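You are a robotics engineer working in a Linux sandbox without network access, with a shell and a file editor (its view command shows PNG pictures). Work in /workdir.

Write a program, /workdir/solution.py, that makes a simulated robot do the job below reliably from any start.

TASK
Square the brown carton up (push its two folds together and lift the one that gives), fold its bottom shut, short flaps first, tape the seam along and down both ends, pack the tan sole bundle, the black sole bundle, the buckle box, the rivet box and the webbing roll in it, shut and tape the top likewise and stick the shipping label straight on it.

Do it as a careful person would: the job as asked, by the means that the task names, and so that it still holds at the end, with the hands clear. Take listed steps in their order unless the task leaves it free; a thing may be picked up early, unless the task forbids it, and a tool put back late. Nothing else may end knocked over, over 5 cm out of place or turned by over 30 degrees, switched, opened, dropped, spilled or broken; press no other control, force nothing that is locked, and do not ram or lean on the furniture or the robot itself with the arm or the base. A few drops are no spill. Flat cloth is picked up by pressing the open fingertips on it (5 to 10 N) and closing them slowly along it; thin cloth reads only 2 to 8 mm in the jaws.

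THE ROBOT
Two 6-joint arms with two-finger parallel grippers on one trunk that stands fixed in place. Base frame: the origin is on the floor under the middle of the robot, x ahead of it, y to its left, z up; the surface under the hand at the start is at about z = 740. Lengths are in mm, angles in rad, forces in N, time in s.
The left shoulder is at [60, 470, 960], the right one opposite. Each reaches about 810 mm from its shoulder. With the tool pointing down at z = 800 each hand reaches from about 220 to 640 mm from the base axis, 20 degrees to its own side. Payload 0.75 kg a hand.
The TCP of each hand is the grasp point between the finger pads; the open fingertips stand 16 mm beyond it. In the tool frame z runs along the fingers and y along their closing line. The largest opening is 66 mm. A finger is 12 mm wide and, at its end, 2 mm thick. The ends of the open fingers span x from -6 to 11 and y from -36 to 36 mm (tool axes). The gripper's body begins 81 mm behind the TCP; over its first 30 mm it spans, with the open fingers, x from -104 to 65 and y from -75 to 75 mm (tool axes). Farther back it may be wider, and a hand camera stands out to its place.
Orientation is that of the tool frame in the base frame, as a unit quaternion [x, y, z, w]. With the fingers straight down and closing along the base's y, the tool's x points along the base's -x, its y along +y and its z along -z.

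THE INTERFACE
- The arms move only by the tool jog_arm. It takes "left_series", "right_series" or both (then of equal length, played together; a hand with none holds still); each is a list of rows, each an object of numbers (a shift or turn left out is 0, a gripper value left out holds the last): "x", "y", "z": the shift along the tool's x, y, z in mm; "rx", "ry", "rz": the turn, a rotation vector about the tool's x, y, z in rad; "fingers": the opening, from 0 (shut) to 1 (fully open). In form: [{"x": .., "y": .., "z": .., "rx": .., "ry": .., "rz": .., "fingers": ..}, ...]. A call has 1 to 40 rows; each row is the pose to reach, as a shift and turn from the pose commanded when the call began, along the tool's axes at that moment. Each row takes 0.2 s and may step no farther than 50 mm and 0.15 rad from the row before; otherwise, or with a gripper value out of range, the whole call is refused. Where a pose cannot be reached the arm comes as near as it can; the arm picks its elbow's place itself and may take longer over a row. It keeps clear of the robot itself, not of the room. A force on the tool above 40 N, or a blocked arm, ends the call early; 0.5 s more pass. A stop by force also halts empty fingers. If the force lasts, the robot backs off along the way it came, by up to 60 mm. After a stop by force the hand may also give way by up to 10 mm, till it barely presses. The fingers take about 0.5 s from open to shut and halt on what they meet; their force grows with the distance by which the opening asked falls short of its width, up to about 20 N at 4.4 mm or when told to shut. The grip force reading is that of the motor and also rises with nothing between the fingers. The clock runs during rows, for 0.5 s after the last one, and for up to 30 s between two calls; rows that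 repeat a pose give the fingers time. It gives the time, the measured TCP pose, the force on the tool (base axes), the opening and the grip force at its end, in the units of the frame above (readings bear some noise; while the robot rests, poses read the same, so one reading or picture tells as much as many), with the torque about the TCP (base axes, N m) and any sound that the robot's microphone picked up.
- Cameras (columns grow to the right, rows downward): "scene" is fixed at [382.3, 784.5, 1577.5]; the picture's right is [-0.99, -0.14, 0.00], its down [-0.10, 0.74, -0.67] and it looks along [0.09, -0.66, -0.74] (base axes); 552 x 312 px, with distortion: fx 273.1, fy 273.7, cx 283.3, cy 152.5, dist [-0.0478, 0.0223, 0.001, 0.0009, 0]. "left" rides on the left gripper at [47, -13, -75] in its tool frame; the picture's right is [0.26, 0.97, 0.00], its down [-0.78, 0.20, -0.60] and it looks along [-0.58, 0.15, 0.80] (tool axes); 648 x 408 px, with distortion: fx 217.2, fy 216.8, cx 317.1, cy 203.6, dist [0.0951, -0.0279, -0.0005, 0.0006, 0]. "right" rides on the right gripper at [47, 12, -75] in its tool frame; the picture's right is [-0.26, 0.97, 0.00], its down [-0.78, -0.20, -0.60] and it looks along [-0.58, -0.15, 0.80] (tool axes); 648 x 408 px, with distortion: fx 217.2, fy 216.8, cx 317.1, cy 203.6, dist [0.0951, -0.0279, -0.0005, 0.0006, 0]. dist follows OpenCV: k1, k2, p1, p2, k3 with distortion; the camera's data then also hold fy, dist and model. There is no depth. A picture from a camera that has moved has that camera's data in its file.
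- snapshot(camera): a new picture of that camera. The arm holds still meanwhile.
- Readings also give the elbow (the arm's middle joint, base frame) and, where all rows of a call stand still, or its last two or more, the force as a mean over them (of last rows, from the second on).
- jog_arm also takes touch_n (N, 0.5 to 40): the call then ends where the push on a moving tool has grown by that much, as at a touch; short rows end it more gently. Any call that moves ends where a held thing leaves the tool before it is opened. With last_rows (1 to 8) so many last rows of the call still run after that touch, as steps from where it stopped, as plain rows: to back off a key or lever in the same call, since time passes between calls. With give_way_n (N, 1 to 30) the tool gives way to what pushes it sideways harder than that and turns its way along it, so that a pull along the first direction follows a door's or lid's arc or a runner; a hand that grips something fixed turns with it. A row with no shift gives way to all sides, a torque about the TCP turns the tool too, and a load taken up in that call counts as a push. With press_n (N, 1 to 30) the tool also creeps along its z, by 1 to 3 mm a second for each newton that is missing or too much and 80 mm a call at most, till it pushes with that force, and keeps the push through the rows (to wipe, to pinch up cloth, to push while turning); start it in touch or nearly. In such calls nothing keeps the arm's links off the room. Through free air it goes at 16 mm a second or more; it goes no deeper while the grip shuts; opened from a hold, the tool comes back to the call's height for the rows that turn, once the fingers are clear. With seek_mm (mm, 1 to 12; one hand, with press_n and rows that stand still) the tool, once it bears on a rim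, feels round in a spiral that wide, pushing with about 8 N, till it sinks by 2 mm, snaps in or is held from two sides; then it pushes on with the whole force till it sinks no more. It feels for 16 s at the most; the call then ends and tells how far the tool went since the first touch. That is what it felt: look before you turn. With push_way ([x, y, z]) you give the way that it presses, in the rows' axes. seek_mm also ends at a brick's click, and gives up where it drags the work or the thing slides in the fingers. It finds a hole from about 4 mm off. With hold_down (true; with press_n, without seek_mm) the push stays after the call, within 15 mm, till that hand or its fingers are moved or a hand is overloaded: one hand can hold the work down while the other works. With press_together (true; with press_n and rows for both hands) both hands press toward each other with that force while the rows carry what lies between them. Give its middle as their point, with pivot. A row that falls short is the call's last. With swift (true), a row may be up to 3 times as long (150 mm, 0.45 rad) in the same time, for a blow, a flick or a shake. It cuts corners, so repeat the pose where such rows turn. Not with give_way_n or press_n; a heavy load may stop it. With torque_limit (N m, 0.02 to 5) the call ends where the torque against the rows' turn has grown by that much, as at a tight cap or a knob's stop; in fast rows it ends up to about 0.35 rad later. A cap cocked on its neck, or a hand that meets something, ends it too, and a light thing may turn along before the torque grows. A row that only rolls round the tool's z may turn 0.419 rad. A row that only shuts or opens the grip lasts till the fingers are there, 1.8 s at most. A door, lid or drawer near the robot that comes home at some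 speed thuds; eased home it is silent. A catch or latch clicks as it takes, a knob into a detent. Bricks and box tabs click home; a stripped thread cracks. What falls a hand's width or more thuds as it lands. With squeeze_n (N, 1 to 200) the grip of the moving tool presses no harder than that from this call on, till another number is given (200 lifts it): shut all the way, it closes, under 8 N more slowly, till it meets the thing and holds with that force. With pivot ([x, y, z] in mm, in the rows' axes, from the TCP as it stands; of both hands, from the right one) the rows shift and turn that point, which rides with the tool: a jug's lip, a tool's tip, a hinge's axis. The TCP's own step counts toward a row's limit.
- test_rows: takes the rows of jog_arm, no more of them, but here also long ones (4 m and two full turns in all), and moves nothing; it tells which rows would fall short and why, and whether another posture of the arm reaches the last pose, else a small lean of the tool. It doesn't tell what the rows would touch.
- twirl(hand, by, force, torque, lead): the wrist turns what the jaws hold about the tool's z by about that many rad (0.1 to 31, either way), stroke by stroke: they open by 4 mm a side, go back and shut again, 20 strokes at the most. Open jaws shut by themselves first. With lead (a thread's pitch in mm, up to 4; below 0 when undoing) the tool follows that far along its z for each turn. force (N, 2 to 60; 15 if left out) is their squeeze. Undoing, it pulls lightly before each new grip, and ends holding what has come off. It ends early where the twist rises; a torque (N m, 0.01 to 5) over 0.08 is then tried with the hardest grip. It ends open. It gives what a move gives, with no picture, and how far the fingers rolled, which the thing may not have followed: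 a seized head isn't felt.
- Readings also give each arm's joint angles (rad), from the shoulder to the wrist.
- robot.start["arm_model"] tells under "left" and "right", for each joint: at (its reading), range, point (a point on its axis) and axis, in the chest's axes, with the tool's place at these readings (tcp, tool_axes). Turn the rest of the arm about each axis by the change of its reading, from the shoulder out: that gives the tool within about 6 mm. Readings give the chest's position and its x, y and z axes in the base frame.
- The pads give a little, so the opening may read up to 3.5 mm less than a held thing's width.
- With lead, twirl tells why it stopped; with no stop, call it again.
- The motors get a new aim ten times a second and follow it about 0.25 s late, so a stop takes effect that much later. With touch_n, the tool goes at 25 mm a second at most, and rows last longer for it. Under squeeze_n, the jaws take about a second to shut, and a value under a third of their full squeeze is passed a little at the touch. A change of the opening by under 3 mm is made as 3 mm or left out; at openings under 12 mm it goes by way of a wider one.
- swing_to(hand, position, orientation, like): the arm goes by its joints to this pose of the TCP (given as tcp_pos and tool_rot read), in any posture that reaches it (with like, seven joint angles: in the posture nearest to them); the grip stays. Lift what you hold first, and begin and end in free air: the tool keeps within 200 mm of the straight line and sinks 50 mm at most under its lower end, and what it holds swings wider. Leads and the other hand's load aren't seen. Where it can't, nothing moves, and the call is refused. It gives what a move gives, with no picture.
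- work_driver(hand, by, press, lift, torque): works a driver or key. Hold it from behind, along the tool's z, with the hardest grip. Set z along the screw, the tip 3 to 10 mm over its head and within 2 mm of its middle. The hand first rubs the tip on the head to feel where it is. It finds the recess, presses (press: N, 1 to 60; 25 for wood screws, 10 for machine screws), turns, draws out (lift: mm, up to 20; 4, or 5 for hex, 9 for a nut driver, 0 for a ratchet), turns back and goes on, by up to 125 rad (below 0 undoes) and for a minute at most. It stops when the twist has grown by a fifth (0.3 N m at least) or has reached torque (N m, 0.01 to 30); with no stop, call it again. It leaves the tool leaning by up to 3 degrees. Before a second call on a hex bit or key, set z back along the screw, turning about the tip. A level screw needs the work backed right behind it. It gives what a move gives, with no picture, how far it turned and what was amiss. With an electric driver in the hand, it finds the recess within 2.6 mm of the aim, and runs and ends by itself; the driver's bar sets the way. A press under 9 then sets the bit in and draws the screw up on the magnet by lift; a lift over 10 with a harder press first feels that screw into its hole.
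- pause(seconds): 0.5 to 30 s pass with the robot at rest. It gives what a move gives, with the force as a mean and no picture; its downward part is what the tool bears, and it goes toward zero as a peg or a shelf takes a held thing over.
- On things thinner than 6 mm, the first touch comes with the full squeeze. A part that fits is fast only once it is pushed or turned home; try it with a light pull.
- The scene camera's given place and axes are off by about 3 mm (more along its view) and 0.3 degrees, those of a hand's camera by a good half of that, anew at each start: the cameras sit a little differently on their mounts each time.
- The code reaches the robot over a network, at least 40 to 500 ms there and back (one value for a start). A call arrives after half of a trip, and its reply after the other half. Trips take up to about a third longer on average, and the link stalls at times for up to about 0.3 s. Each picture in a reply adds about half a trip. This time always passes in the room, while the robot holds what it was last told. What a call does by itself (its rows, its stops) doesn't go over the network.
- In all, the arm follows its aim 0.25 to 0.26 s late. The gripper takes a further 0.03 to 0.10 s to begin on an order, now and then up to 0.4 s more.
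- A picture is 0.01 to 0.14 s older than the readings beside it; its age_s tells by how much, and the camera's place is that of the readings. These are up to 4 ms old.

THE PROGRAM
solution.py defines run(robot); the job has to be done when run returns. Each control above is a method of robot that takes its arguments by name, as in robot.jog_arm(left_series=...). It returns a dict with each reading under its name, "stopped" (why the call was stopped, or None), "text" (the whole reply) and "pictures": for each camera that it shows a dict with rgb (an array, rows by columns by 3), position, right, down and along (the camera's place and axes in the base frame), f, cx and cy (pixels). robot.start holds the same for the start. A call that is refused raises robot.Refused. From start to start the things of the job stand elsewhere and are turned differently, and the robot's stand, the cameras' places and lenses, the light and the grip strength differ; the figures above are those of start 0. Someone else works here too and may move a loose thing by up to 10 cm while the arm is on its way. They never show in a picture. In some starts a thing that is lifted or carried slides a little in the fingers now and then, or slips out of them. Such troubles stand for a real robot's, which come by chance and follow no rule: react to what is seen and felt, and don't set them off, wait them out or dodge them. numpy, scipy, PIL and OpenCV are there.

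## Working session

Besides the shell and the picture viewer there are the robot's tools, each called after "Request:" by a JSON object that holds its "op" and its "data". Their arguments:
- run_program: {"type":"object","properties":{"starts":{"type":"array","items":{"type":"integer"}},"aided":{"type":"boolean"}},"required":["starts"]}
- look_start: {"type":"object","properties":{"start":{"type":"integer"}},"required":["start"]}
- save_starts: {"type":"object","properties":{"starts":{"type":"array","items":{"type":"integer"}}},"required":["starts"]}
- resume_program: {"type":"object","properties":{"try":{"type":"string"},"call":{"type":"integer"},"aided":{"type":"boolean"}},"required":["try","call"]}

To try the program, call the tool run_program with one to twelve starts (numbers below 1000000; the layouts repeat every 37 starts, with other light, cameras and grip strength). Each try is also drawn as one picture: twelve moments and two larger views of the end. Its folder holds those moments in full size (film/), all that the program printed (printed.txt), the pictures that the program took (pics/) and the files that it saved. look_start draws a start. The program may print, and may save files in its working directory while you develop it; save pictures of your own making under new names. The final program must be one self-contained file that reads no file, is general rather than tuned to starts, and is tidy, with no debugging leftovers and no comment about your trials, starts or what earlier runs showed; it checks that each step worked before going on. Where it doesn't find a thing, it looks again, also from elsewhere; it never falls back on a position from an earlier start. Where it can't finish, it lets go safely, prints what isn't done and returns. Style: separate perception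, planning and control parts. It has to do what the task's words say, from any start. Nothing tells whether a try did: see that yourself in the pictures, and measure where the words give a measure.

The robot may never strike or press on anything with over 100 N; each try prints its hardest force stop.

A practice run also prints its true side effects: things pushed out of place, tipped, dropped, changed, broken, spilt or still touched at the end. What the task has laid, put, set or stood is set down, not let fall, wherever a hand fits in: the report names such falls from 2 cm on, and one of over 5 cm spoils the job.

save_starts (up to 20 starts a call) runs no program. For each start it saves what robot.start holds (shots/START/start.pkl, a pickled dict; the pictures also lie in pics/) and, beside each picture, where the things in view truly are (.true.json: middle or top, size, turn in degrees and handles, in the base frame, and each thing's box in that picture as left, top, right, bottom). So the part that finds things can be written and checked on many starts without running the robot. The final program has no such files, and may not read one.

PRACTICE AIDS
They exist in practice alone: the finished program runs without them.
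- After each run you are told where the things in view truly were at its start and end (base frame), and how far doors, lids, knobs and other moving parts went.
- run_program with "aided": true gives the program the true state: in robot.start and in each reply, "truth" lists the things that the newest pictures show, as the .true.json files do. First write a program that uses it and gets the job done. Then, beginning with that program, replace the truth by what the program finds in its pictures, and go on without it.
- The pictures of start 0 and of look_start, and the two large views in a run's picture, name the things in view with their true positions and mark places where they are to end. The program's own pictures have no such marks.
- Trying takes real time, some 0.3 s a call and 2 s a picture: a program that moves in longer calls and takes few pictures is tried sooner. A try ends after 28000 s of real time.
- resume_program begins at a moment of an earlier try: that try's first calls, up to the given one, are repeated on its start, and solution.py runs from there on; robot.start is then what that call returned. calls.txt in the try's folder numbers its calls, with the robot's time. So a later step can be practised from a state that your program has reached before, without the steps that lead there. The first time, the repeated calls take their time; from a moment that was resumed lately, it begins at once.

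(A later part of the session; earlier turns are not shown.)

```bash
cd /workdir && wc -l src/*.py && cat b.sh && cat ed.py && cat src/job.py
```

```text
   248 src/control.py
   200 src/dev.py
    94 src/dev0.py
   134 src/dev_old.py
   809 src/job.py
   199 src/kin.py
   744 src/percept.py
   505 src/plan.py
  2933 total
#!/bin/bash
# build dev solution: parts + dev + stdin
cd /workdir; cat > exp.py; cat src/kin.py $(ls src/percept.py src/plan.py 2>/dev/null) src/control.py $(ls src/job.py 2>/dev/null) src/dev.py exp.py > solution.py
K,P,L,C,J,D=(f'/workdir/src/{n}.py' for n in ('kin','percept','plan','control','job','dev'))
def sub(path, old, new, count=1):
    s=open(path).read(); assert s.count(old)>=1, (path, old[:60]); open(path,'w').write(s.replace(old,new,count))
def cut(path, start, end, new):
    s=open(path).read(); a=s.index(start); b=s.index(end,a) if end else len(s); open(path,'w').write(s[:a]+new+s[b:])


# ======================================================================
# Looking
# ======================================================================

SURVEY = [(380, 400, 1060, 0, 0, 0), (400, 110, 950, 20, -90, -30), (500, 110, 890, 20, -30, -30), (400, 110, 890, 0, -120, 90),
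          (350, 230, 890, 40, 0, 0), (500, 350, 950, 40, -30, 120), (350, 350, 890, 40, -150, 30)]
FROM_ABOVE = [(330, 80, 180), (260, 70, 90), (330, 72, 0), (400, 75, 270)]
FROM_THE_SIDES = [{'left': (380, 35, 85), 'right': (380, 30, 110)}, dict.fromkeys(SIDE, (450, 60, 130))]


def look_from(rig, side, target, distance, elevation, azimuth):
    arm = rig.arms[side]
    obstacles = rig.bench.obstacles() + rig.arms[OTHER[side]].boxes()
    rig.travel(side, lookout(side, target, distance, elevation, azimuth, obstacles, arm.load), None if arm.holds else 66)


def survey(rig):
    """Calibrate the arms and cameras on what lies on the table, and note where it lies."""
    views = []
    for left, right in zip(range(7), (0, 4, 5, 6, 1, 2, 3)):
        rig.move(leaning('left', *SURVEY[left]), leaning('right', *SURVEY[right]), free=True, fingers=66)
        views += [rig.look(camera) for camera in ('left', 'right', 'scene')[:2 if left % 3 else 3]]
    rig.eyes.find_rolls(views)
    found = rig.calibrate(views, search_table(views), (24, 18, 12, 8, 5, 3))
    rig.bench = Bench(found)
    for side, board in rig.bench.boards.items():
        steep = []
        for way in FROM_ABOVE[:2]:
            look_from(rig, side, place(board, (0, 0, 50)), *way)
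            steep.append(rig.look(side))
        found.update(search_things(steep, BELONGS[side], rig.bench, board[:3, 3]))
        views += steep
    found['flat'] = right_way_round(views, found['flat'])
    rig.bench = Bench(rig.calibrate(views, found, (8, 5, 3, 3)))
    for name in BELONGS['left'] + BELONGS['right']:
        if name not in rig.bench.places:
            look_for(rig, name)


def look_for(rig, name):
    """Search for a thing from above its board, and then from above the table between the boards."""
    bench = rig.bench
    side = 'left' if name in BELONGS['left'] else 'right'
    board, between_boards = bench.boards[side][:3, 3], vec(bench.carton.x, bench.carton.y + 170 * SIDE[side], TABLE_Z)
    for middle, way in [(middle, way) for way in FROM_ABOVE for middle in (board, between_boards)]:
        with suppress(Trouble):
            look_from(rig, side, middle + vec(0, 0, 50), *way)
            found = search_things([rig.look(side)], [name], bench, middle)
            if found:
                return bench.places.update(found)
    raise Trouble(f'the {name} is not to be seen')


def home_in(rig, side, name, choose_grip, opening):
    """Bring a hand down to just above a thing, watching that thing on the way; returns the chosen cant and grip."""
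    bench = rig.bench
    for _ in range(4):
        if name not in bench.places:
            look_for(rig, name)
        aimed, taking = bench.places[name], choose_grip()
        expect(taking is not None, f'the hand has no room to take the {name}')
        grip = taking[0] @ taking[1]
        rig.travel(side, shift(z=105) @ aimed @ grip, opening)
        for height in (105, 45):
            rig.go(side, shift(z=height) @ bench.places[name] @ grip, speed=100, free=True)
            seen = refine([rig.look(side)], name, bench.places.pop(name))
            if seen is None:
                break
            bench.places[name] = seen
            if np.linalg.norm((seen - aimed)[:3, 3]) > 15:
                break
        else:
            return taking
    raise Trouble(f'the {name} does not stay where it was seen')


def carton_views(rig, *sides):
    """Pictures from some hands and the fixed camera, with what the hands hold blanked."""
    held = [place(arm.pose, box) for arm in rig.arms.values() for box in arm.load]
    return [rig.look(camera).without(held) for camera in (*sides, 'scene')]


def inspect(rig):
    """Look at the carton from three sides, unless that was the last thing done; notes and returns how it stands."""
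    bench = rig.bench
    if bench.seen_at == rig.reply['t']:
        return bench.carton
    for ways in FROM_THE_SIDES:
        for side, way in ways.items():
            look_from(rig, side, bench.carton.middle, *way)
        views = carton_views(rig, *SIDE)
        for expected in dict.fromkeys((bench.carton, bench.last_seen)):
            carton, agreement = find_carton([view.without(bench.things(*bench.packed)) for view in views], expected)
            if agreement > 0.58:
                bench.carton = bench.last_seen = carton
                bench.views, bench.seen_at = views, rig.reply['t']
                return carton
    raise Trouble('the carton is not to be made out')


def confirm(rig, *sides):
    """Make sure from close by that the carton is still where it was seen."""
    for view in carton_views(rig, *sides):
        expect(card_share(view.without(rig.bench.things()), rig.bench.carton) > 0.6, 'the carton has moved')


# ======================================================================
# Handling
# ======================================================================

NO_PUSH = dict.fromkeys(SIDE, (0, 0, 0))


def make_way(rig, side, T):
    """Take a hand away if it is near where the other one is to go."""
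    if gap(np.concatenate([hand_points(T, 66), hand_points(T @ shift(z=-55), 66)]), rig.arms[side].boxes()) < 30:
        rig.travel(side, home(side))


def approach(rig, poses, width):
    """Bring both hands, one after the other, to poses in free air beside the carton."""
    make_way(rig, 'right', poses['left'])
    for side in SIDE:
        rig.travel(side, poses[side], width)
    rig.settle(*SIDE)
    confirm(rig, *SIDE)


def pinch(rig, side, T, opening=30.0):
    """Go to a flap and shut the fingers on it."""
    rig.travel(side, T @ shift(z=-52), opening)
    rig.settle(side)
    confirm(rig, side)
    rig.go(side, T, speed=80, free=True)
    rig.grip(**{side: 0})
    expect(1.2 < rig.arms[side].width < 6, f'the {side} hand has missed the flap')


def release(rig, *sides, opening=18.0, back=50.0):
    """Open the fingers and draw them back."""
    rig.set_down = {}
    rig.grip(**dict.fromkeys(sides, opening))
    rig.move(**{side: rig.arms[side].goal @ shift(z=-back) for side in sides}, speed=100, push=NO_PUSH)


def shift_flat(rig, goal, force=6.0):
    """Take the flat carton between the hands by two opposite edges and slide it to another place."""
    bench = rig.bench
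    way = sliding_way(bench.carton, goal)
    boards = [board_solid(side, T) for side, T in bench.boards.items()]
    lift = 16 * any(gap(np.concatenate(stage.solids()), boards) < 1 for stage in way[1:])
    shares = [{side: [(side, turn, along, lean) for lean in (0, 20, -20, 35, -35)] for side in SIDE}
              for turn in (0, -90, 90, 180) for along in ((0,) if lift else (0, -35, 35, -75, -110))]
    hands = choose_both(shares, lambda option: [edge_hook(option[0], stage, *option[1:]) for stage in way],
                        [bench.obstacles('carton')] * len(way), dict.fromkeys(SIDE, 66), 10, 'shift the carton')

    def both(stages, off=0.0, up=0.0):
        return {side: [shift(z=up) @ edge_hook(side, stage, *hands[side][1:], off) for stage in stages] for side in SIDE}

    def pushes(stage):
        return {side: place(rz(stage.yaw + hands[side][1]), (0, -SIDE[side] * force, 0)) for side in SIDE}

    def at(stage, off, up):
        return {side: poses[0] for side, poses in both([stage], off, up).items()}

    approach(rig, at(way[0], 10, 40), 66)
    rig.move(**at(way[0], 10, 16), speed=80, free=True)
    rig.rehearse(at(way[0], 12, 3), at(way[0], 5, 0))
    rig.move(**at(way[0], -1, 0), speed=15)
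    rig.move(**at(way[0], -1, 0), push=pushes(way[0]))
    for stage in way:
        rig.move(**at(stage, -1, lift), speed=60, push=pushes(stage))
    bench.carton = goal
    rig.move(**at(goal, -1, 0), speed=30)
    rig.move(**at(goal, 7, 0), speed=40, push=NO_PUSH)
    rig.move(**at(goal, 8, 40))


def open_tube(rig):
    """Push the two folds together, lift the right one, and bend the tube far past square so that it stays open."""
    tube, left, right = rig.bench.carton, rig.arms['left'], rig.arms['right']
    slide, shear = np.clip((tube.y + 170) / 138, 0.5, 1), max(tube.shear, 2)
    C = tube.frame @ shift(y=slide * WIDTH * (1 - cos(shear)))

    def hooks(back_off, up=0.0):
        return {side: shift(z=up) @ T for side, T in zip(SIDE, opening_stage(C, shear, heights, slide, back_off))}

    def span():
        return np.linalg.norm(place(left.pose, (0, 33, TIP)) - place(right.pose, (0, -33, TIP)))

    def follow(angles, forces, speed, rows=2):
        for angle, force in zip(angles, forces):
            if angle >= shear:
                L, R, way = opening_stage(C, angle, heights, slide)
                rig.move(L, R, speed=speed, rows=rows, push={'left': -force * way * (1, 1, 0), 'right': force * way})

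    wide = np.clip(hook_room(rig.bench, tube), 7, 13)
    for heights in ((2, 8.5), (1.5, 10), (1, 7), (3, 8.5)):
        approach(rig, hooks(wide, 40), 66)
        rig.move(**hooks(wide, 16), speed=80, free=True)
        rig.rehearse(hooks(wide, 3), hooks(5))
        rig.move(**hooks(-1.5), speed=12)
        follow((shear,), (8,), 10, rows=5)
        before = span()
        if abs(before - np.hypot(LENGTH + WIDTH * cos(shear), WIDTH * sin(shear))) < 8:
            follow((4, 6, 10, 13, 16, 23, 30), (12, 16, 18, 18, 17, 16, 15), 40)
            if shear > 15 or before - 25 < span() < before - 3:
                break
            follow((16, 10, shear), (12, 10, 4), 40)
        rig.move(**{side: [hooks(5)[side], hooks(wide, 40)[side]] for side in SIDE}, speed=40, push=NO_PUSH)
    else:
        raise Trouble('neither fold gives')
    follow((45, 60, 72, 82), (15, 14, 12, 10), 60)
    C = C @ shift(y=9 - slide * WIDTH * (1 - cos(82)))
    lean = choose('right', range(0, 31, 6), lambda lean: [notch(C, angle, lean) for angle in (96, 115, 134)], [], 66,
                  what='bend the tube')

    def lean_on(angle, down, across, **other_hand):
        pushes = {'right': place(rz(tube.yaw), (0, across, -down)), **dict.fromkeys(other_hand, (0, 0, 0))}
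        rig.move(right=notch(C, angle, lean), **other_hand, speed=50, rows=3, push=pushes)

    lean_on(88, 20, 7)
    lean_on(96, 20, 6, left=shift(*place(rz(tube.yaw), (0, 12, 4))) @ left.goal @ shift(z=-25))
    rig.bench.carton = Tube(*C[:2, 3], tube.yaw, 96)
    rig.travel('left', home('left'))
    rig.bench.carton = rig.bench.carton.changed(shear=56)
    for stage in ((106, 16, 4), (118, 12, 3), (134, 11, 2)):
        lean_on(*stage)
    rig.wait(5)
    for stage in ((115, 8, 1), (95, 6, 1), (75, 4, 1), (60, 2, 0), (48, 0, 0)):
        lean_on(*stage)
    rig.go('right', [shift(y=-10, z=up) @ right.goal for up in (15, 90)], free=True)


def stand_carton(rig, spot):
    """Take the empty carton by a long flap and stand it where another one stands; a lying tube opens further as it hangs."""
    bench, carton = rig.bench, rig.bench.carton
    lying = isinstance(carton, Tube)
    hanging = carton.changed(shear=max(carton.shear, 80)) if lying else carton
    goal = spot.changed(carton.flaps, shear=hanging.shear)

    def way(option):
        name, grip, swerve = option
        about = shift(*place(inv(hanging.crease(name)), hanging.middle))
        start, end = (stage.crease(name) @ about for stage in (carton, goal))
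        high = shift(z=930 - start[2, 3] if lying else 15) @ start, shift(z=45 if lying else 15) @ end
        stages = [turned(between(*high, share, 0), swerve * sin(180 * share)) for share in np.linspace(0, 1, 16 if lying else 4)]
        return [on_flap(carton, name, ry(-9 * lying) @ grip)] + [T @ inv(about) @ ry(carton.flaps[name]) @ grip
                                                                 for T in stages + [shift(z=8) @ end, shift(z=-2) @ end]]

    def checked(option):
        poses = way(option)
        return [poses[0] @ shift(z=-52), *poses, poses[-1] @ shift(z=-50)]

    def grips(side):
        return [(name, grip, SIDE[side] * (tilt - 15) * lying) for tilt in (25, 35, 15, 45, 55) for name in (('back',) if lying else LONG)
                for along in ((45, 15, -15, -45) if lying else (0,)) for grip in flap_grips(carton, name, side, along * SIDE[side], 44, (tilt,))]

    obstacles = [bench.obstacles()] * 2 + [bench.obstacles('carton')] * 19
    side, option = choose_hand({side: grips(side) for side in ('right', 'left')}, checked, obstacles, 54, 'take the carton')
    poses = way(option)
    rig.travel(OTHER[side], home(OTHER[side]))
    pinch(rig, side, poses[0], 54 if lying else 40)
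    rig.set_down = {side: poses[1::-1]}
    rig.go(side, poses[1:-2], speed=120, free=True)
    rig.set_down, bench.carton = {side: poses[-2:]}, goal
    expect(rig.arms[side].width > 1.2, 'the carton has slipped from the fingers')
    rig.go(side, poses[-2], speed=50)
    rig.go(side, poses[-1], speed=25)
    release(rig, side, opening=30)


def bend(rig, angles, rest, force, alongs=(0,), width=0.0):
    """Push the long flaps, one with each hand, to some angles in turn; they are expected to come to rest at `rest`."""
    carton = rig.bench.carton
    strokes = list(zip([carton.flaps] + [dict.fromkeys(LONG, angle) for angle in angles], angles))

    def stroke(start, end, shares):
        way = np.sign(end - start['front'])
        return [(carton.changed({name: start[name] + k * (end - start[name]) for name in LONG}), way) for k in shares]

    def pose(stage, option, off=0.0):
        (bent, way), (name, along, pointing) = stage, option
        along += place(inv(carton.crease(name)), carton.middle)[1]
        return pressing(bent, name, bent.flaps[name], pointing, way, along, off=off, width=width)

    def both(stages, off=0.0):
        return {side: [pose(stage, hands[side], off)[0] for stage in stages] for side in SIDE}

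    checked = [stage for start, end in strokes for stage in stroke(start, end, (0, 0.5, 1))]
    shares = [{side: [(name, along, T) for T in (astride() if width else pointings((15, 30, 45)))] for side, name in zip(SIDE, order)}
< truncated lines 312-468 >
...g.arms['right'].holds
    way = packing_way(bench, name, inv(arm.held))
    rig.travel('right', way[0])
    rig.settle('right')
    confirm(rig, 'right')
    rig.go('right', way[1:3], speed=100, free=True)
    rig.go('right', way[3], speed=30)
    expect(arm.width > 15, f'the {name} has slipped from the fingers')
    arm.carry()
    rig.grip(right=min(66, arm.width + 14))
    bench.packed[name] = inv(bench.carton.rim) @ slot(bench.carton, name)
    rig.go('right', [way[3] @ shift(z=-25), way[0]], free=True)
    rig.look('right')


def hold_down(rig, T, force=17.0):
    """Lean on the carton's top with the right fingertips, so that it does not slide."""
    rig.set_down = {'right': [shift(z=8) @ T, shift(z=60) @ T]}
    rig.go('right', shift(z=12) @ T, speed=40)
    rig.go('right', T, speed=30)
    rig.go('right', T, push={'right': (0, 0, -force)})


def lift_off(rig, *way):
    """Take the right hand off the carton and on by a shift in the rim's frame."""
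    T, rig.set_down = rig.arms['right'].goal, {}
    rig.go('right', shift(z=8) @ T, speed=40, push=NO_PUSH)
    rig.go('right', shift(*rig.bench.carton.rim[:3, :3] @ way) @ T)


def steady(rig, T):
    """Bring the shut right hand in from the side and hold the carton down with it."""
    rig.travel('right', shift(*rig.bench.carton.rim[:3, :3] @ (0, -30, 50)) @ T, 0)
    hold_down(rig, T)


class Taping:
    """Runs the gun up the right end, along the seam and down the left end while the right hand holds the carton.

    The tape rips audibly as it comes off the roll and snaps as it is cut."""

    WALL, TOP = LENGTH / 2 + CARD + ROLLER, ROLLER + 2.5

    def __init__(self, rig):
        self.rig, self.bench, self.rim = rig, rig.bench, rig.bench.carton.rim

    def at(self, along, height, lean):
        return self.rim @ gun_at(along, height, lean) @ inv(self.rig.arms['left'].held)

    def lag(self):
        """How far the roller is from where it was sent, in the rim's frame."""
        arm = self.rig.arms['left']
        return ((arm.pose - arm.goal) @ arm.held)[:3, 3] @ self.rim[:3, :3]

    def roll(self, stations, speed, forward=0.0, up=0.0):
        """Take the roller through (along, height, lean) with a push; returns what was heard."""
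        self.rig.go('left', [self.at(*station) for station in stations], speed=speed,
                    push={'left': self.rim[:3, :3] @ (forward, 0, up)})
        return self.rig.reply['text']

    def press_on_end(self, along, height, lean, forward, up=0.0):
        """Set the roller on an end wall and go on until tape comes off; returns how far along that was."""
        self.roll([(along, height, lean)], 20)
        for along in along + np.sign(forward) * vec(0, 4, 8):
            if 'rip' in self.roll([(along, height, lean)], 20, forward, up):
                break
        return along

    def shut_flaps(self):
        ahead = choose('right', [self.rim @ shift(along, 0, 5) @ rz(42) @ tool((0, 0, 0), (sin(tilt), 0, -cos(tilt)), (1, 0, 0))
                                 for tilt in (42, 52) for along in (70, 50)],
                       lambda T: [shift(z=70) @ T, T], self.bench.obstacles('carton'), 66, what='hold the flaps down')
        self.rig.travel('right', shift(z=70) @ ahead, 66)
        self.rig.settle('right')
        confirm(self.rig, 'right')
        hold_down(self.rig, ahead)
        self.bench.carton = self.bench.carton.changed(dict.fromkeys(WALLS, 90.0))

    def up(self):
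        self.rig.travel('left', self.at(-150, -43, 0))
        self.rig.go('left', self.at(-138, -43, 0), speed=40, free=True)
        self.rig.settle('left')
        check_hold(self.rig, 'left')
        wall = self.press_on_end(-self.WALL, -43, 0, 9)
        self.roll([(wall, -20, 0)], 30, 9, 2)
        self.roll([(wall, 2, 0)], 30, 6, 2)
        self.roll([(-121, 12, 2), (-112, 18, 4)], 25, 2)
        for along in (-96, -84):
            self.roll([(along, 19, 5)], 30)
            self.roll([(along, self.TOP, 5)], 25, 0, -9)
            self.roll([(-70, self.TOP, 5)], 30, 0, -10)
            if self.lag()[0] > -18:
                return
            self.roll([(-108, 24, 5)], 40)
        raise Trouble('the roller does not get over the edge')

    def along(self):
        passing = [box for along in (-75, -20, 40) for box in boxes_of('gun', self.rim @ gun_at(along, 14, 8))]
        beside = choose('right', steadying(self.bench.carton), lambda T: [T], self.bench.obstacles() + passing, 0, 20, 'hold the carton')
        lift_off(self.rig, 10, -120, 25)
        steady(self.rig, beside)
        self.roll([(0, self.TOP, 10), (90, self.TOP, 35)], 50, 0, -9)
        self.roll([(108, self.TOP, 60)], 30, 0, -8)

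    def down(self):
        self.roll([(120, 11, 74)], 25, 0, -5)
        for wall in self.WALL + vec(0, 10, 20):
            self.roll([(wall + 8, 6, 77), (wall + 8, -12, 77)], 30)
            if self.lag()[2] < 12:
                break
        wall = self.press_on_end(wall, -12, 77, -10, -2)
        self.roll([(wall, -36, 77)], 15, -10, -2)
        self.roll([(wall, -36, 50)], 40, -5)
        for lean in (42, 36, 30, 24):
            if 'snap' in self.roll([(wall + 0.4 * (44 - lean), -37, lean)], 25, -6):
                break
        self.roll([(wall + 30, -37, lean)], 40)

    def run(self):
        for stage in (self.shut_flaps, self.up, self.along, self.down):
            stage()
        lift_off(self.rig, 0, -30, 50)


def peel_label(rig):
    """Pinch the label's loose end and draw it off its feeder."""
    bench, arm = rig.bench, rig.arms['left']
    seen = None
    if 'label' in bench.places:
        look_from(rig, 'left', bench.places['label'][:3, 3], 190, 70, 180)
        seen = refine([rig.look('left')], 'label', bench.places.pop('label'))
    if seen is None:
        look_for(rig, 'label')
    bench.feeder = E = bench.places.setdefault('label', seen)
    rig.travel('left', E @ LABEL_GRIP @ shift(z=-45), 24)
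    rig.settle('left')
    rig.go('left', E @ LABEL_GRIP, speed=40, free=True)
    rig.settle('left')
    rig.grip(left=0)
    arm.carry('label', inv(LABEL_GRIP) @ shift(-44) @ ry(24) @ shift(44))
    del bench.places['label']
    rig.go('left', [E @ shift(back, 0, up) @ LABEL_GRIP for back, up in ((-15, 4), (-35, 12), (-55, 30), (-70, 55), (-70, 100))],
           speed=30)


def lay_label(rig):
    """Set the hanging label's free end on the carton's top, lay the rest down after it and slip the fingers out."""
    carton, arm = rig.bench.carton, rig.arms['left']
    rig.travel('left', label_at(carton, -25, 115, 20))
    rig.go('left', label_at(carton, -25, 100, 20), free=True)
    rig.settle('left')
    confirm(rig, 'right')
    rig.go('left', [label_at(carton, *station) for station in ((-25, 78, 20), (-37, 60, 20), (-48, 38, 20), (-54, 22, 22), (-56, 12, 24))],
           speed=30)
    arm.carry()
    rig.go('left', label_at(carton, -56, 17, 24), fingers=14, rows=4)
    rig.go('left', label_at(carton, -76, 17, 24), speed=20)
    rig.go('left', label_at(carton, -100, 30, 24), speed=30)


def wipe_label(rig, label, force=5.0):
    """Stroke the label down with the shut fingertips, from its middle towards its ends, while the carton is held."""
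    lanes = [[(0, across), (way * 52, across)] for across in (0, 15, -15, 30, -30) for way in (1, -1)]

    def pose(pointing, spot, off=0.0):
        return touching(pointing, place(label, (*spot, 0)), vec(0, 0, -1), off)

    beside = choose('right', steadying(rig.bench.carton), lambda T: [T], rig.bench.obstacles(), 0, 20, 'hold the carton')
    pointing = choose('left', pointings((0, 15, 30)), lambda pointing: [pose(pointing, lane[1], 12) for lane in lanes[-4:]],
                      rig.bench.obstacles() + hand_boxes(beside, 16), 0, what='wipe the label')
    make_way(rig, 'left', beside)
    steady(rig, beside)
    rig.travel('left', pose(pointing, (0, 0), 25), 0)
    rig.go('left', pose(pointing, (0, 0)), speed=30)
    rig.go('left', pose(pointing, (0, 0)), push={'left': (0, 0, -force)})
    rig.go('left', [pose(pointing, spot) for lane in lanes for spot in (*lane, lane[0])], speed=70)
    rig.go('left', pose(pointing, lanes[-1][0], 30), speed=60, push=NO_PUSH)
    lift_off(rig, 0, -30, 50)


# ======================================================================
# The job.  Each step begins with a look, so that it can be taken up again after trouble.
# ======================================================================

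def square_up(rig):
    bench = rig.bench
    tube = inspect(rig) if rig.again else bench.carton
    if isinstance(tube, Tube) and tube.shear < 40:
        for _ in range(4):
            goal = opening_place(bench, tube)
            if tube.shear > 8 or tube.near(goal, 18, 8) and hook_room(bench, tube) > min(5, hook_room(bench, goal) - 4):
                break
            shift_flat(rig, goal)
            tube = inspect(rig)
        open_tube(rig)
        expect(inspect(rig).shear > 35, 'the tube has fallen flat again')
    if isinstance(bench.carton, Tube):
        stand_carton(rig, folding_place(bench, Carton(0, 0, 0, 80)))
        expect(not isinstance(inspect(rig), Tube), 'the carton has not been stood up')


def put_in_place(rig, spot):
    """See to it that the empty carton stands at a place."""
    for _ in range(2):
        if not inspect(rig).near(spot, 12, 6):
            stand_carton(rig, spot)


def take_to_taping(rig):
    """See to it that the long flaps are folded and the carton stands where the gun can follow its seam."""
    carton = inspect(rig)
    goal = taping_place(rig.bench, carton)
    if min(carton.flaps[name] for name in LONG) < 25 or not carton.near(goal, 30, 9):
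        fold_long_flaps(rig, goal)
        expect(min(inspect(rig).flaps[name] for name in LONG) > 25, 'a long flap has sprung back')


def fold_shut(rig):
    bench = rig.bench
    if max(inspect(rig).flaps[name] for name in LONG) < 25 and not bench.packed:
        put_in_place(rig, folding_place(bench, bench.carton))
    for name in SHORT:
        flaps = inspect(rig).flaps
        if flaps[name] < 50:
            if rig.again or not all(-14 < flaps[long] < 3 for long in LONG):
                bend(rig, (20, -15), -4, 4, width=54)
                inspect(rig)
            rig.again = False
            fold_short_flap(rig, name)
            expect(inspect(rig).flaps[name] > 50, f'the {name} short flap has sprung back')
    take_to_taping(rig)


def bare_spots(rig):
    """How many places along the seam and down its ends show no tape, and how many show some."""
    carton = inspect(rig)
    contrasts = tape_contrasts(rig.bench.views, carton)
    return np.sum(contrasts < 0.2), np.sum(contrasts >= 0.2)


def is_shut(rig):
    return min(inspect(rig).flaps[name] for name in LONG) > 75 and bare_spots(rig)[1] > 1


def tape_seam(rig):
    bench = rig.bench
    for _ in range(2):
        if not is_shut(rig):
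            bench.carton = bench.carton.changed({name: min(bench.carton.flaps[name], 52) for name in LONG})
            take_to_taping(rig)
            if min(inspect(rig).flaps[name] for name in LONG) < 47:
                bend(rig, (92,), 51, 7, (35, -35))
                inspect(rig)
        elif not bare_spots(rig)[0]:
            return
        if not rig.arms['left'].holds:
            pick_up(rig, 'left', 'gun', lambda: (np.eye(4), GUN_GRIP), 46, 200)
        Taping(rig).run()
        put_back(rig, 'left')
    expect(is_shut(rig), 'the tape does not hold the seam')
    if bare_spots(rig)[0]:
        print('Not done: the tape seems to leave a part of a seam bare')


def turn_over(rig):
    carton = inspect(rig)
    if carton.legs:
        spot = packing_place(rig.bench)
        flip(rig, [spot] + [free_place(rig.bench, spot, (x, -45, yaw)) for yaw in (90, 102, 114) for x in (380, 420)])
        expect(not inspect(rig).legs, 'the carton has not been turned over')


def open_wide(rig):
    put_in_place(rig, packing_place(rig.bench))
    if max(inspect(rig).flaps[name] for name in LONG) > -32:
        bend(rig, (-80,), -41, 6, width=36)
        expect(max(inspect(rig).flaps[name] for name in LONG) < -28, 'the long flaps have sprung back')


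def pack(rig):
    bench = rig.bench
    if rig.again:
        inspect(rig)
    rig.travel('left', home('left'))
    for name in GOODS:
        if name not in bench.packed:
            if not rig.arms['right'].holds:
                pick_up(rig, 'right', name, lambda: packing_grip(bench, name, bench.carton)[0], 66, 12)
            put_in(rig)


def label_on_top(rig):
    """The label's pose on the carton's top, or None."""
    carton = inspect(rig)
    return refine(rig.bench.views, 'label', carton.rim @ shift(-5, LABEL_ACROSS - 2, CARD / 2), (16, 10, 6, 3))


def stick_label(rig):
    label = label_on_top(rig)
    if label is None:
        if not rig.arms['left'].holds:
            peel_label(rig)
        lay_label(rig)
        label = label_on_top(rig)
    expect(label is not None, 'the label is not on the carton')
    wipe_label(rig, label)
    label = label_on_top(rig)
    if label is None or abs(wrap(heading(label) - rig.bench.carton.yaw, 180)) > 6:
        print('Not done: the label does not seem to be straight')


def clear_hands(rig):
    for side in SIDE:
        rig.travel(side, home(side))


def recover(rig):
    """After trouble: set down what the hands hold, but for the label, and draw them back."""
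    way_down, rig.set_down = rig.set_down, {}
    with suppress(Trouble):
        if len(way_down) < 2:
            rig.move(**{side: arm.goal for side, arm in rig.arms.items()}, push={side: (0, 0, 0) for side in SIDE if side not in way_down})
        if way_down:
            rig.move(**way_down, speed=60, push=NO_PUSH if len(way_down) == 1 else None)
    for side, arm in reversed(rig.arms.items()):
        if arm.holds in GRIP_WIDTHS and arm.width < 12:
            arm.carry()
        with suppress(Trouble):
            if arm.holds in GRIP_WIDTHS:
                put_back(rig, side)
            elif not arm.holds:
                release(rig, side, opening=min(66, arm.width + 16))


STEPS = [('finding the things', survey), ('squaring the carton up', square_up), ('folding the bottom shut', fold_shut),
         ('taping the bottom', tape_seam), ('turning the carton over', turn_over), ('opening the top wide', open_wide),
         ('packing the goods', pack), ('shutting the top', fold_shut), ('taping the top', tape_seam),
         ('sticking the label on', stick_label)]


def carry_out(rig, step, tries=4):
    for attempt in range(tries):
        try:
            rig.again = attempt > 0
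            step(rig)
            return True
        except Trouble as trouble:
            print(f'Trouble: {trouble}')
            recover(rig)
    return False


def run(robot):
    rig = Rig(robot)
    for done, (_, step) in enumerate(STEPS):
        if not carry_out(rig, step):
            print('Not done:', ', '.join(what for what, _ in STEPS[done:]))
            break
    if rig.bench:
        carry_out(rig, clear_hands)
```

```bash
cd /workdir && sed -n 308,472p src/job.py
```

```text
def fold_short_flap(rig, name):
    """Bend a short flap well in while the other hand steadies the carton by its front flap."""
    bench, carton, holder = rig.bench, rig.bench.carton, OTHER[name]
    grip = choose(holder, [on_flap(carton, 'front', G) for G in flap_grips(carton, 'front', holder, 60, 50, (35, 50))],
                  lambda T: [T @ shift(z=-55), T], bench.obstacles(), 30, what='hold the front flap')
    near = towards_end(carton, name, 'front')
    arc = [(carton.flaps[name], 55)] + [(angle, np.interp(angle, (25, 90), (55, 32)))
                                        for angle in (15, 30, 50, 70, 90, 110, 128) if angle > min(carton.flaps[name], 80)]

    def pose(option, angle, along, off=0.0):
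        tilt, roll = option
        pointing = rx(roll) @ ry(SIDE[name] * tilt) @ tool((0, 0, 0), (0, 0, -1), (0, -1, 0))
        return pressing(carton, name, angle, pointing, 1, near * along, 52, off)

    pointing = choose(name, [(tilt, roll) for tilt in (15, 30, 45) for roll in (18, 12)],
                      lambda option: [pose(option, *stage)[0] for stage in arc],
                      bench.obstacles(name) + hand_boxes(grip, 0), 0, what='fold its short flap')
    make_way(rig, name, grip)
    pinch(rig, holder, grip)
    rig.travel(name, pose(pointing, *arc[0], 20)[0], 0)
    rig.settle(name)
    rig.go(name, [pose(pointing, *stage)[0] for stage in arc[:-3]], speed=60)
    rig.go(name, [pose(pointing, *stage)[0] for stage in arc[-3:]], speed=60, push={name: 10 * pose(pointing, *arc[-1])[1]})
    rig.wait(2.5)
    rig.go(name, [pose(pointing, *stage)[0] for stage in ((105, 32), (80, 32), (50, 32))], speed=90, push=NO_PUSH)
    release(rig, holder)
    bench.carton = carton.changed({name: 73.0}, shear=88.0)


def fold_long_flaps(rig, goal):
    """Hold the short flaps down, fold the long ones over them, and take the carton by them to another place."""
    bench, carton = rig.bench, rig.bench.carton
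    way = [carried(carton, goal, share) for share in (1 / 3, 2 / 3, 1)]
    first, grips, angles, wedging = plan_long_flaps(bench, way)
    second = OTHER[first]

    def rolled(side, angle=None, stage=carton, lift=0.0):
        return shift(z=lift) @ on_flap(stage, LONG_FLAP[side], grips[side], angle)

    def roll(side, start, end, stage=carton):
        rig.go(side, [rolled(side, angle, stage) for angle in np.linspace(start, end, int(abs(end - start) / 15) + 2)[1:]], speed=60)

    make_way(rig, second, rolled(first))
    pinch(rig, first, rolled(first))
    if wedging:
        rig.travel(second, wedge(carton, *wedging, 60), 56)
        rig.go(second, wedge(carton, *wedging, 32), free=True)
        rig.settle(second)
        rig.go(second, wedge(carton, *wedging, -18), speed=40)
        roll(first, carton.flaps[LONG_FLAP[first]], 45)
        rig.go(second, wedge(carton, *wedging, 70), speed=100, fingers=40)
    roll(first, 45, angles[first])
    bench.carton = carton.changed({LONG_FLAP[first]: angles[first], 'left': 85, 'right': 85})
    pinch(rig, second, rolled(second))
    roll(second, carton.flaps[LONG_FLAP[second]], angles[second])
    rig.set_down = {side: rolled(side, angles[side]) for side in SIDE}
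    rig.move(**{side: rolled(side, angles[side], lift=10) for side in SIDE}, speed=40,
             push=dict.fromkeys(SIDE, (0, 0, 0.5 if carton.legs else 3.0)))
    rig.move(**{side: [rolled(side, angles[side], stage, 10) for stage in way] for side in SIDE}, speed=100)
    rig.set_down, bench.carton = {}, goal.changed({'front': 37, 'back': 37, 'left': 85, 'right': 85})
    rig.move(**{side: rolled(side, angles[side], goal) for side in SIDE}, speed=40, push=NO_PUSH)
    for side in SIDE:
        roll(side, angles[side], 70, goal)
    rig.wait(2)
    for side, angle in (('left', 46), ('right', 38)):
        roll(side, 70, angle, goal)
        release(rig, side, opening=22, back=40)


def flip(rig, goals, force=8.0):
    """Take the carton between the hands by two opposite corners, roll it half a turn and stand it on its taped bottom."""
    bench, carton = rig.bench, rig.bench.carton
    plans = []
    for goal in goals:
        plans.append((goal, *plan_flip(bench, carton, goal)))
        if plans[-1][-1] > 0.35:
            break
    goal, stages, hands, comfort = max(plans, key=lambda plan: plan[-1])
    expect(comfort > 0, 'the hands have no room to turn the carton over')
    start, end = stages[0][0], stages[-1][0]

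    def both(stages, off=0.0):
        return {side: [flipping(carton, stage, hands[side], off) for stage in stages] for side in SIDE}

    def pushes(stage):
        return {side: -SIDE[side] * force * stage[0][:3, 0] + vec(0, 0, 0.6) for side in SIDE}

    approach(rig, {side: poses[0] for side, poses in both(stages[:1], 30).items()}, 66)
    rig.move(**both(stages[:1]), speed=40)
    rig.move(**both(stages[:1]), push=pushes(stages[0]))
    expect(abs((rig.arms['left'].lag - rig.arms['right'].lag) @ start[:3, 0]) < 18, 'the hands have missed the corners')
    for k in (2, 4, 6, 8):
        rig.set_down = both(stages[k - 1::-1] if k < 6 else stages[k - 1:])
        bench.carton = carton if k < 6 else goal
        rig.move(**both(stages[k - 1:k + 1]), speed=100, push=pushes(stages[k]))
    rig.set_down = both(stages[-1:])
    rig.move(**both([(shift(z=12) @ end, 180)]), speed=80)
    rig.set_down = {}
    rig.move(**both([(shift(z=-2) @ end, 180)]), speed=25)
    rig.move(**both(stages[-1:], 30), speed=60, push=NO_PUSH)


GRIP_WIDTHS = {'tan sole bundle': 38, 'black sole bundle': 34, 'buckle box': 47, 'rivet box': 41, 'webbing roll': 53, 'gun': 22}


def pick_up(rig, side, name, choose_grip, opening, squeeze):
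    bench, arm = rig.bench, rig.arms[side]
    cant, grip = home_in(rig, side, name, choose_grip, opening)
    T = bench.places[name] @ cant @ grip
    rig.go(side, shift(z=30) @ T, speed=60, free=True)
    rig.settle(side)
    rig.go(side, T, speed=60, free=True)
    expect(np.linalg.norm(arm.lag) < 9, f'the fingers have landed on the {name}')
    rig.grip(squeeze, **{side: 0})
    expect(abs(arm.width - GRIP_WIDTHS[name]) < 7, f'the fingers have missed the {name}')
    arm.carry(name, inv(grip))
    del bench.places[name]
    rig.go(side, shift(z=48) @ T, speed=60)


def check_hold(rig, side):
    rig.look(side)


def put_back(rig, side):
    """Lay the gun, or one of the goods, down where it was taken from."""
    arm = rig.arms[side]
    T = arm.taken_at
    rig.travel(side, shift(z=45) @ T)
    rig.settle(side)
    rig.go(side, shift(z=8) @ T, speed=50, free=True)
    rig.go(side, shift(z=-3) @ T, speed=20)
    rig.bench.places[arm.holds] = T @ arm.held
    arm.carry()
    rig.go(side, T, rows=2)
    rig.grip(**{side: min(66, arm.width + 24)})
    rig.go(side, shift(z=50) @ T, speed=80)


def put_in(rig):
    """Set what the right hand holds down in the carton."""
    bench, arm, name = rig.bench, rig.arms['right'], rig.arms['right'].holds
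    way = packing_way(bench, name, inv(arm.held))
    rig.travel('right', way[0])
    rig.settle('right')
    confirm(rig, 'right')
    rig.go('right', way[1:3], speed=100, free=True)
    rig.go('right', way[3], speed=30)
    expect(arm.width > 15, f'the {name} has slipped from the fingers')
    arm.carry()
    rig.grip(right=min(66, arm.width + 14))
    bench.packed[name] = inv(bench.carton.rim) @ slot(bench.carton, name)
    rig.go('right', [way[3] @ shift(z=-25), way[0]], free=True)
    rig.look('right')


def hold_down(rig, T, force=17.0):
    """Lean on the carton's top with the right fingertips, so that it does not slide."""
    rig.set_down = {'right': [shift(z=8) @ T, shift(z=60) @ T]}
    rig.go('right', shift(z=12) @ T, speed=40)
    rig.go('right', T, speed=30)
    rig.go('right', T, push={'right': (0, 0, -force)})
```

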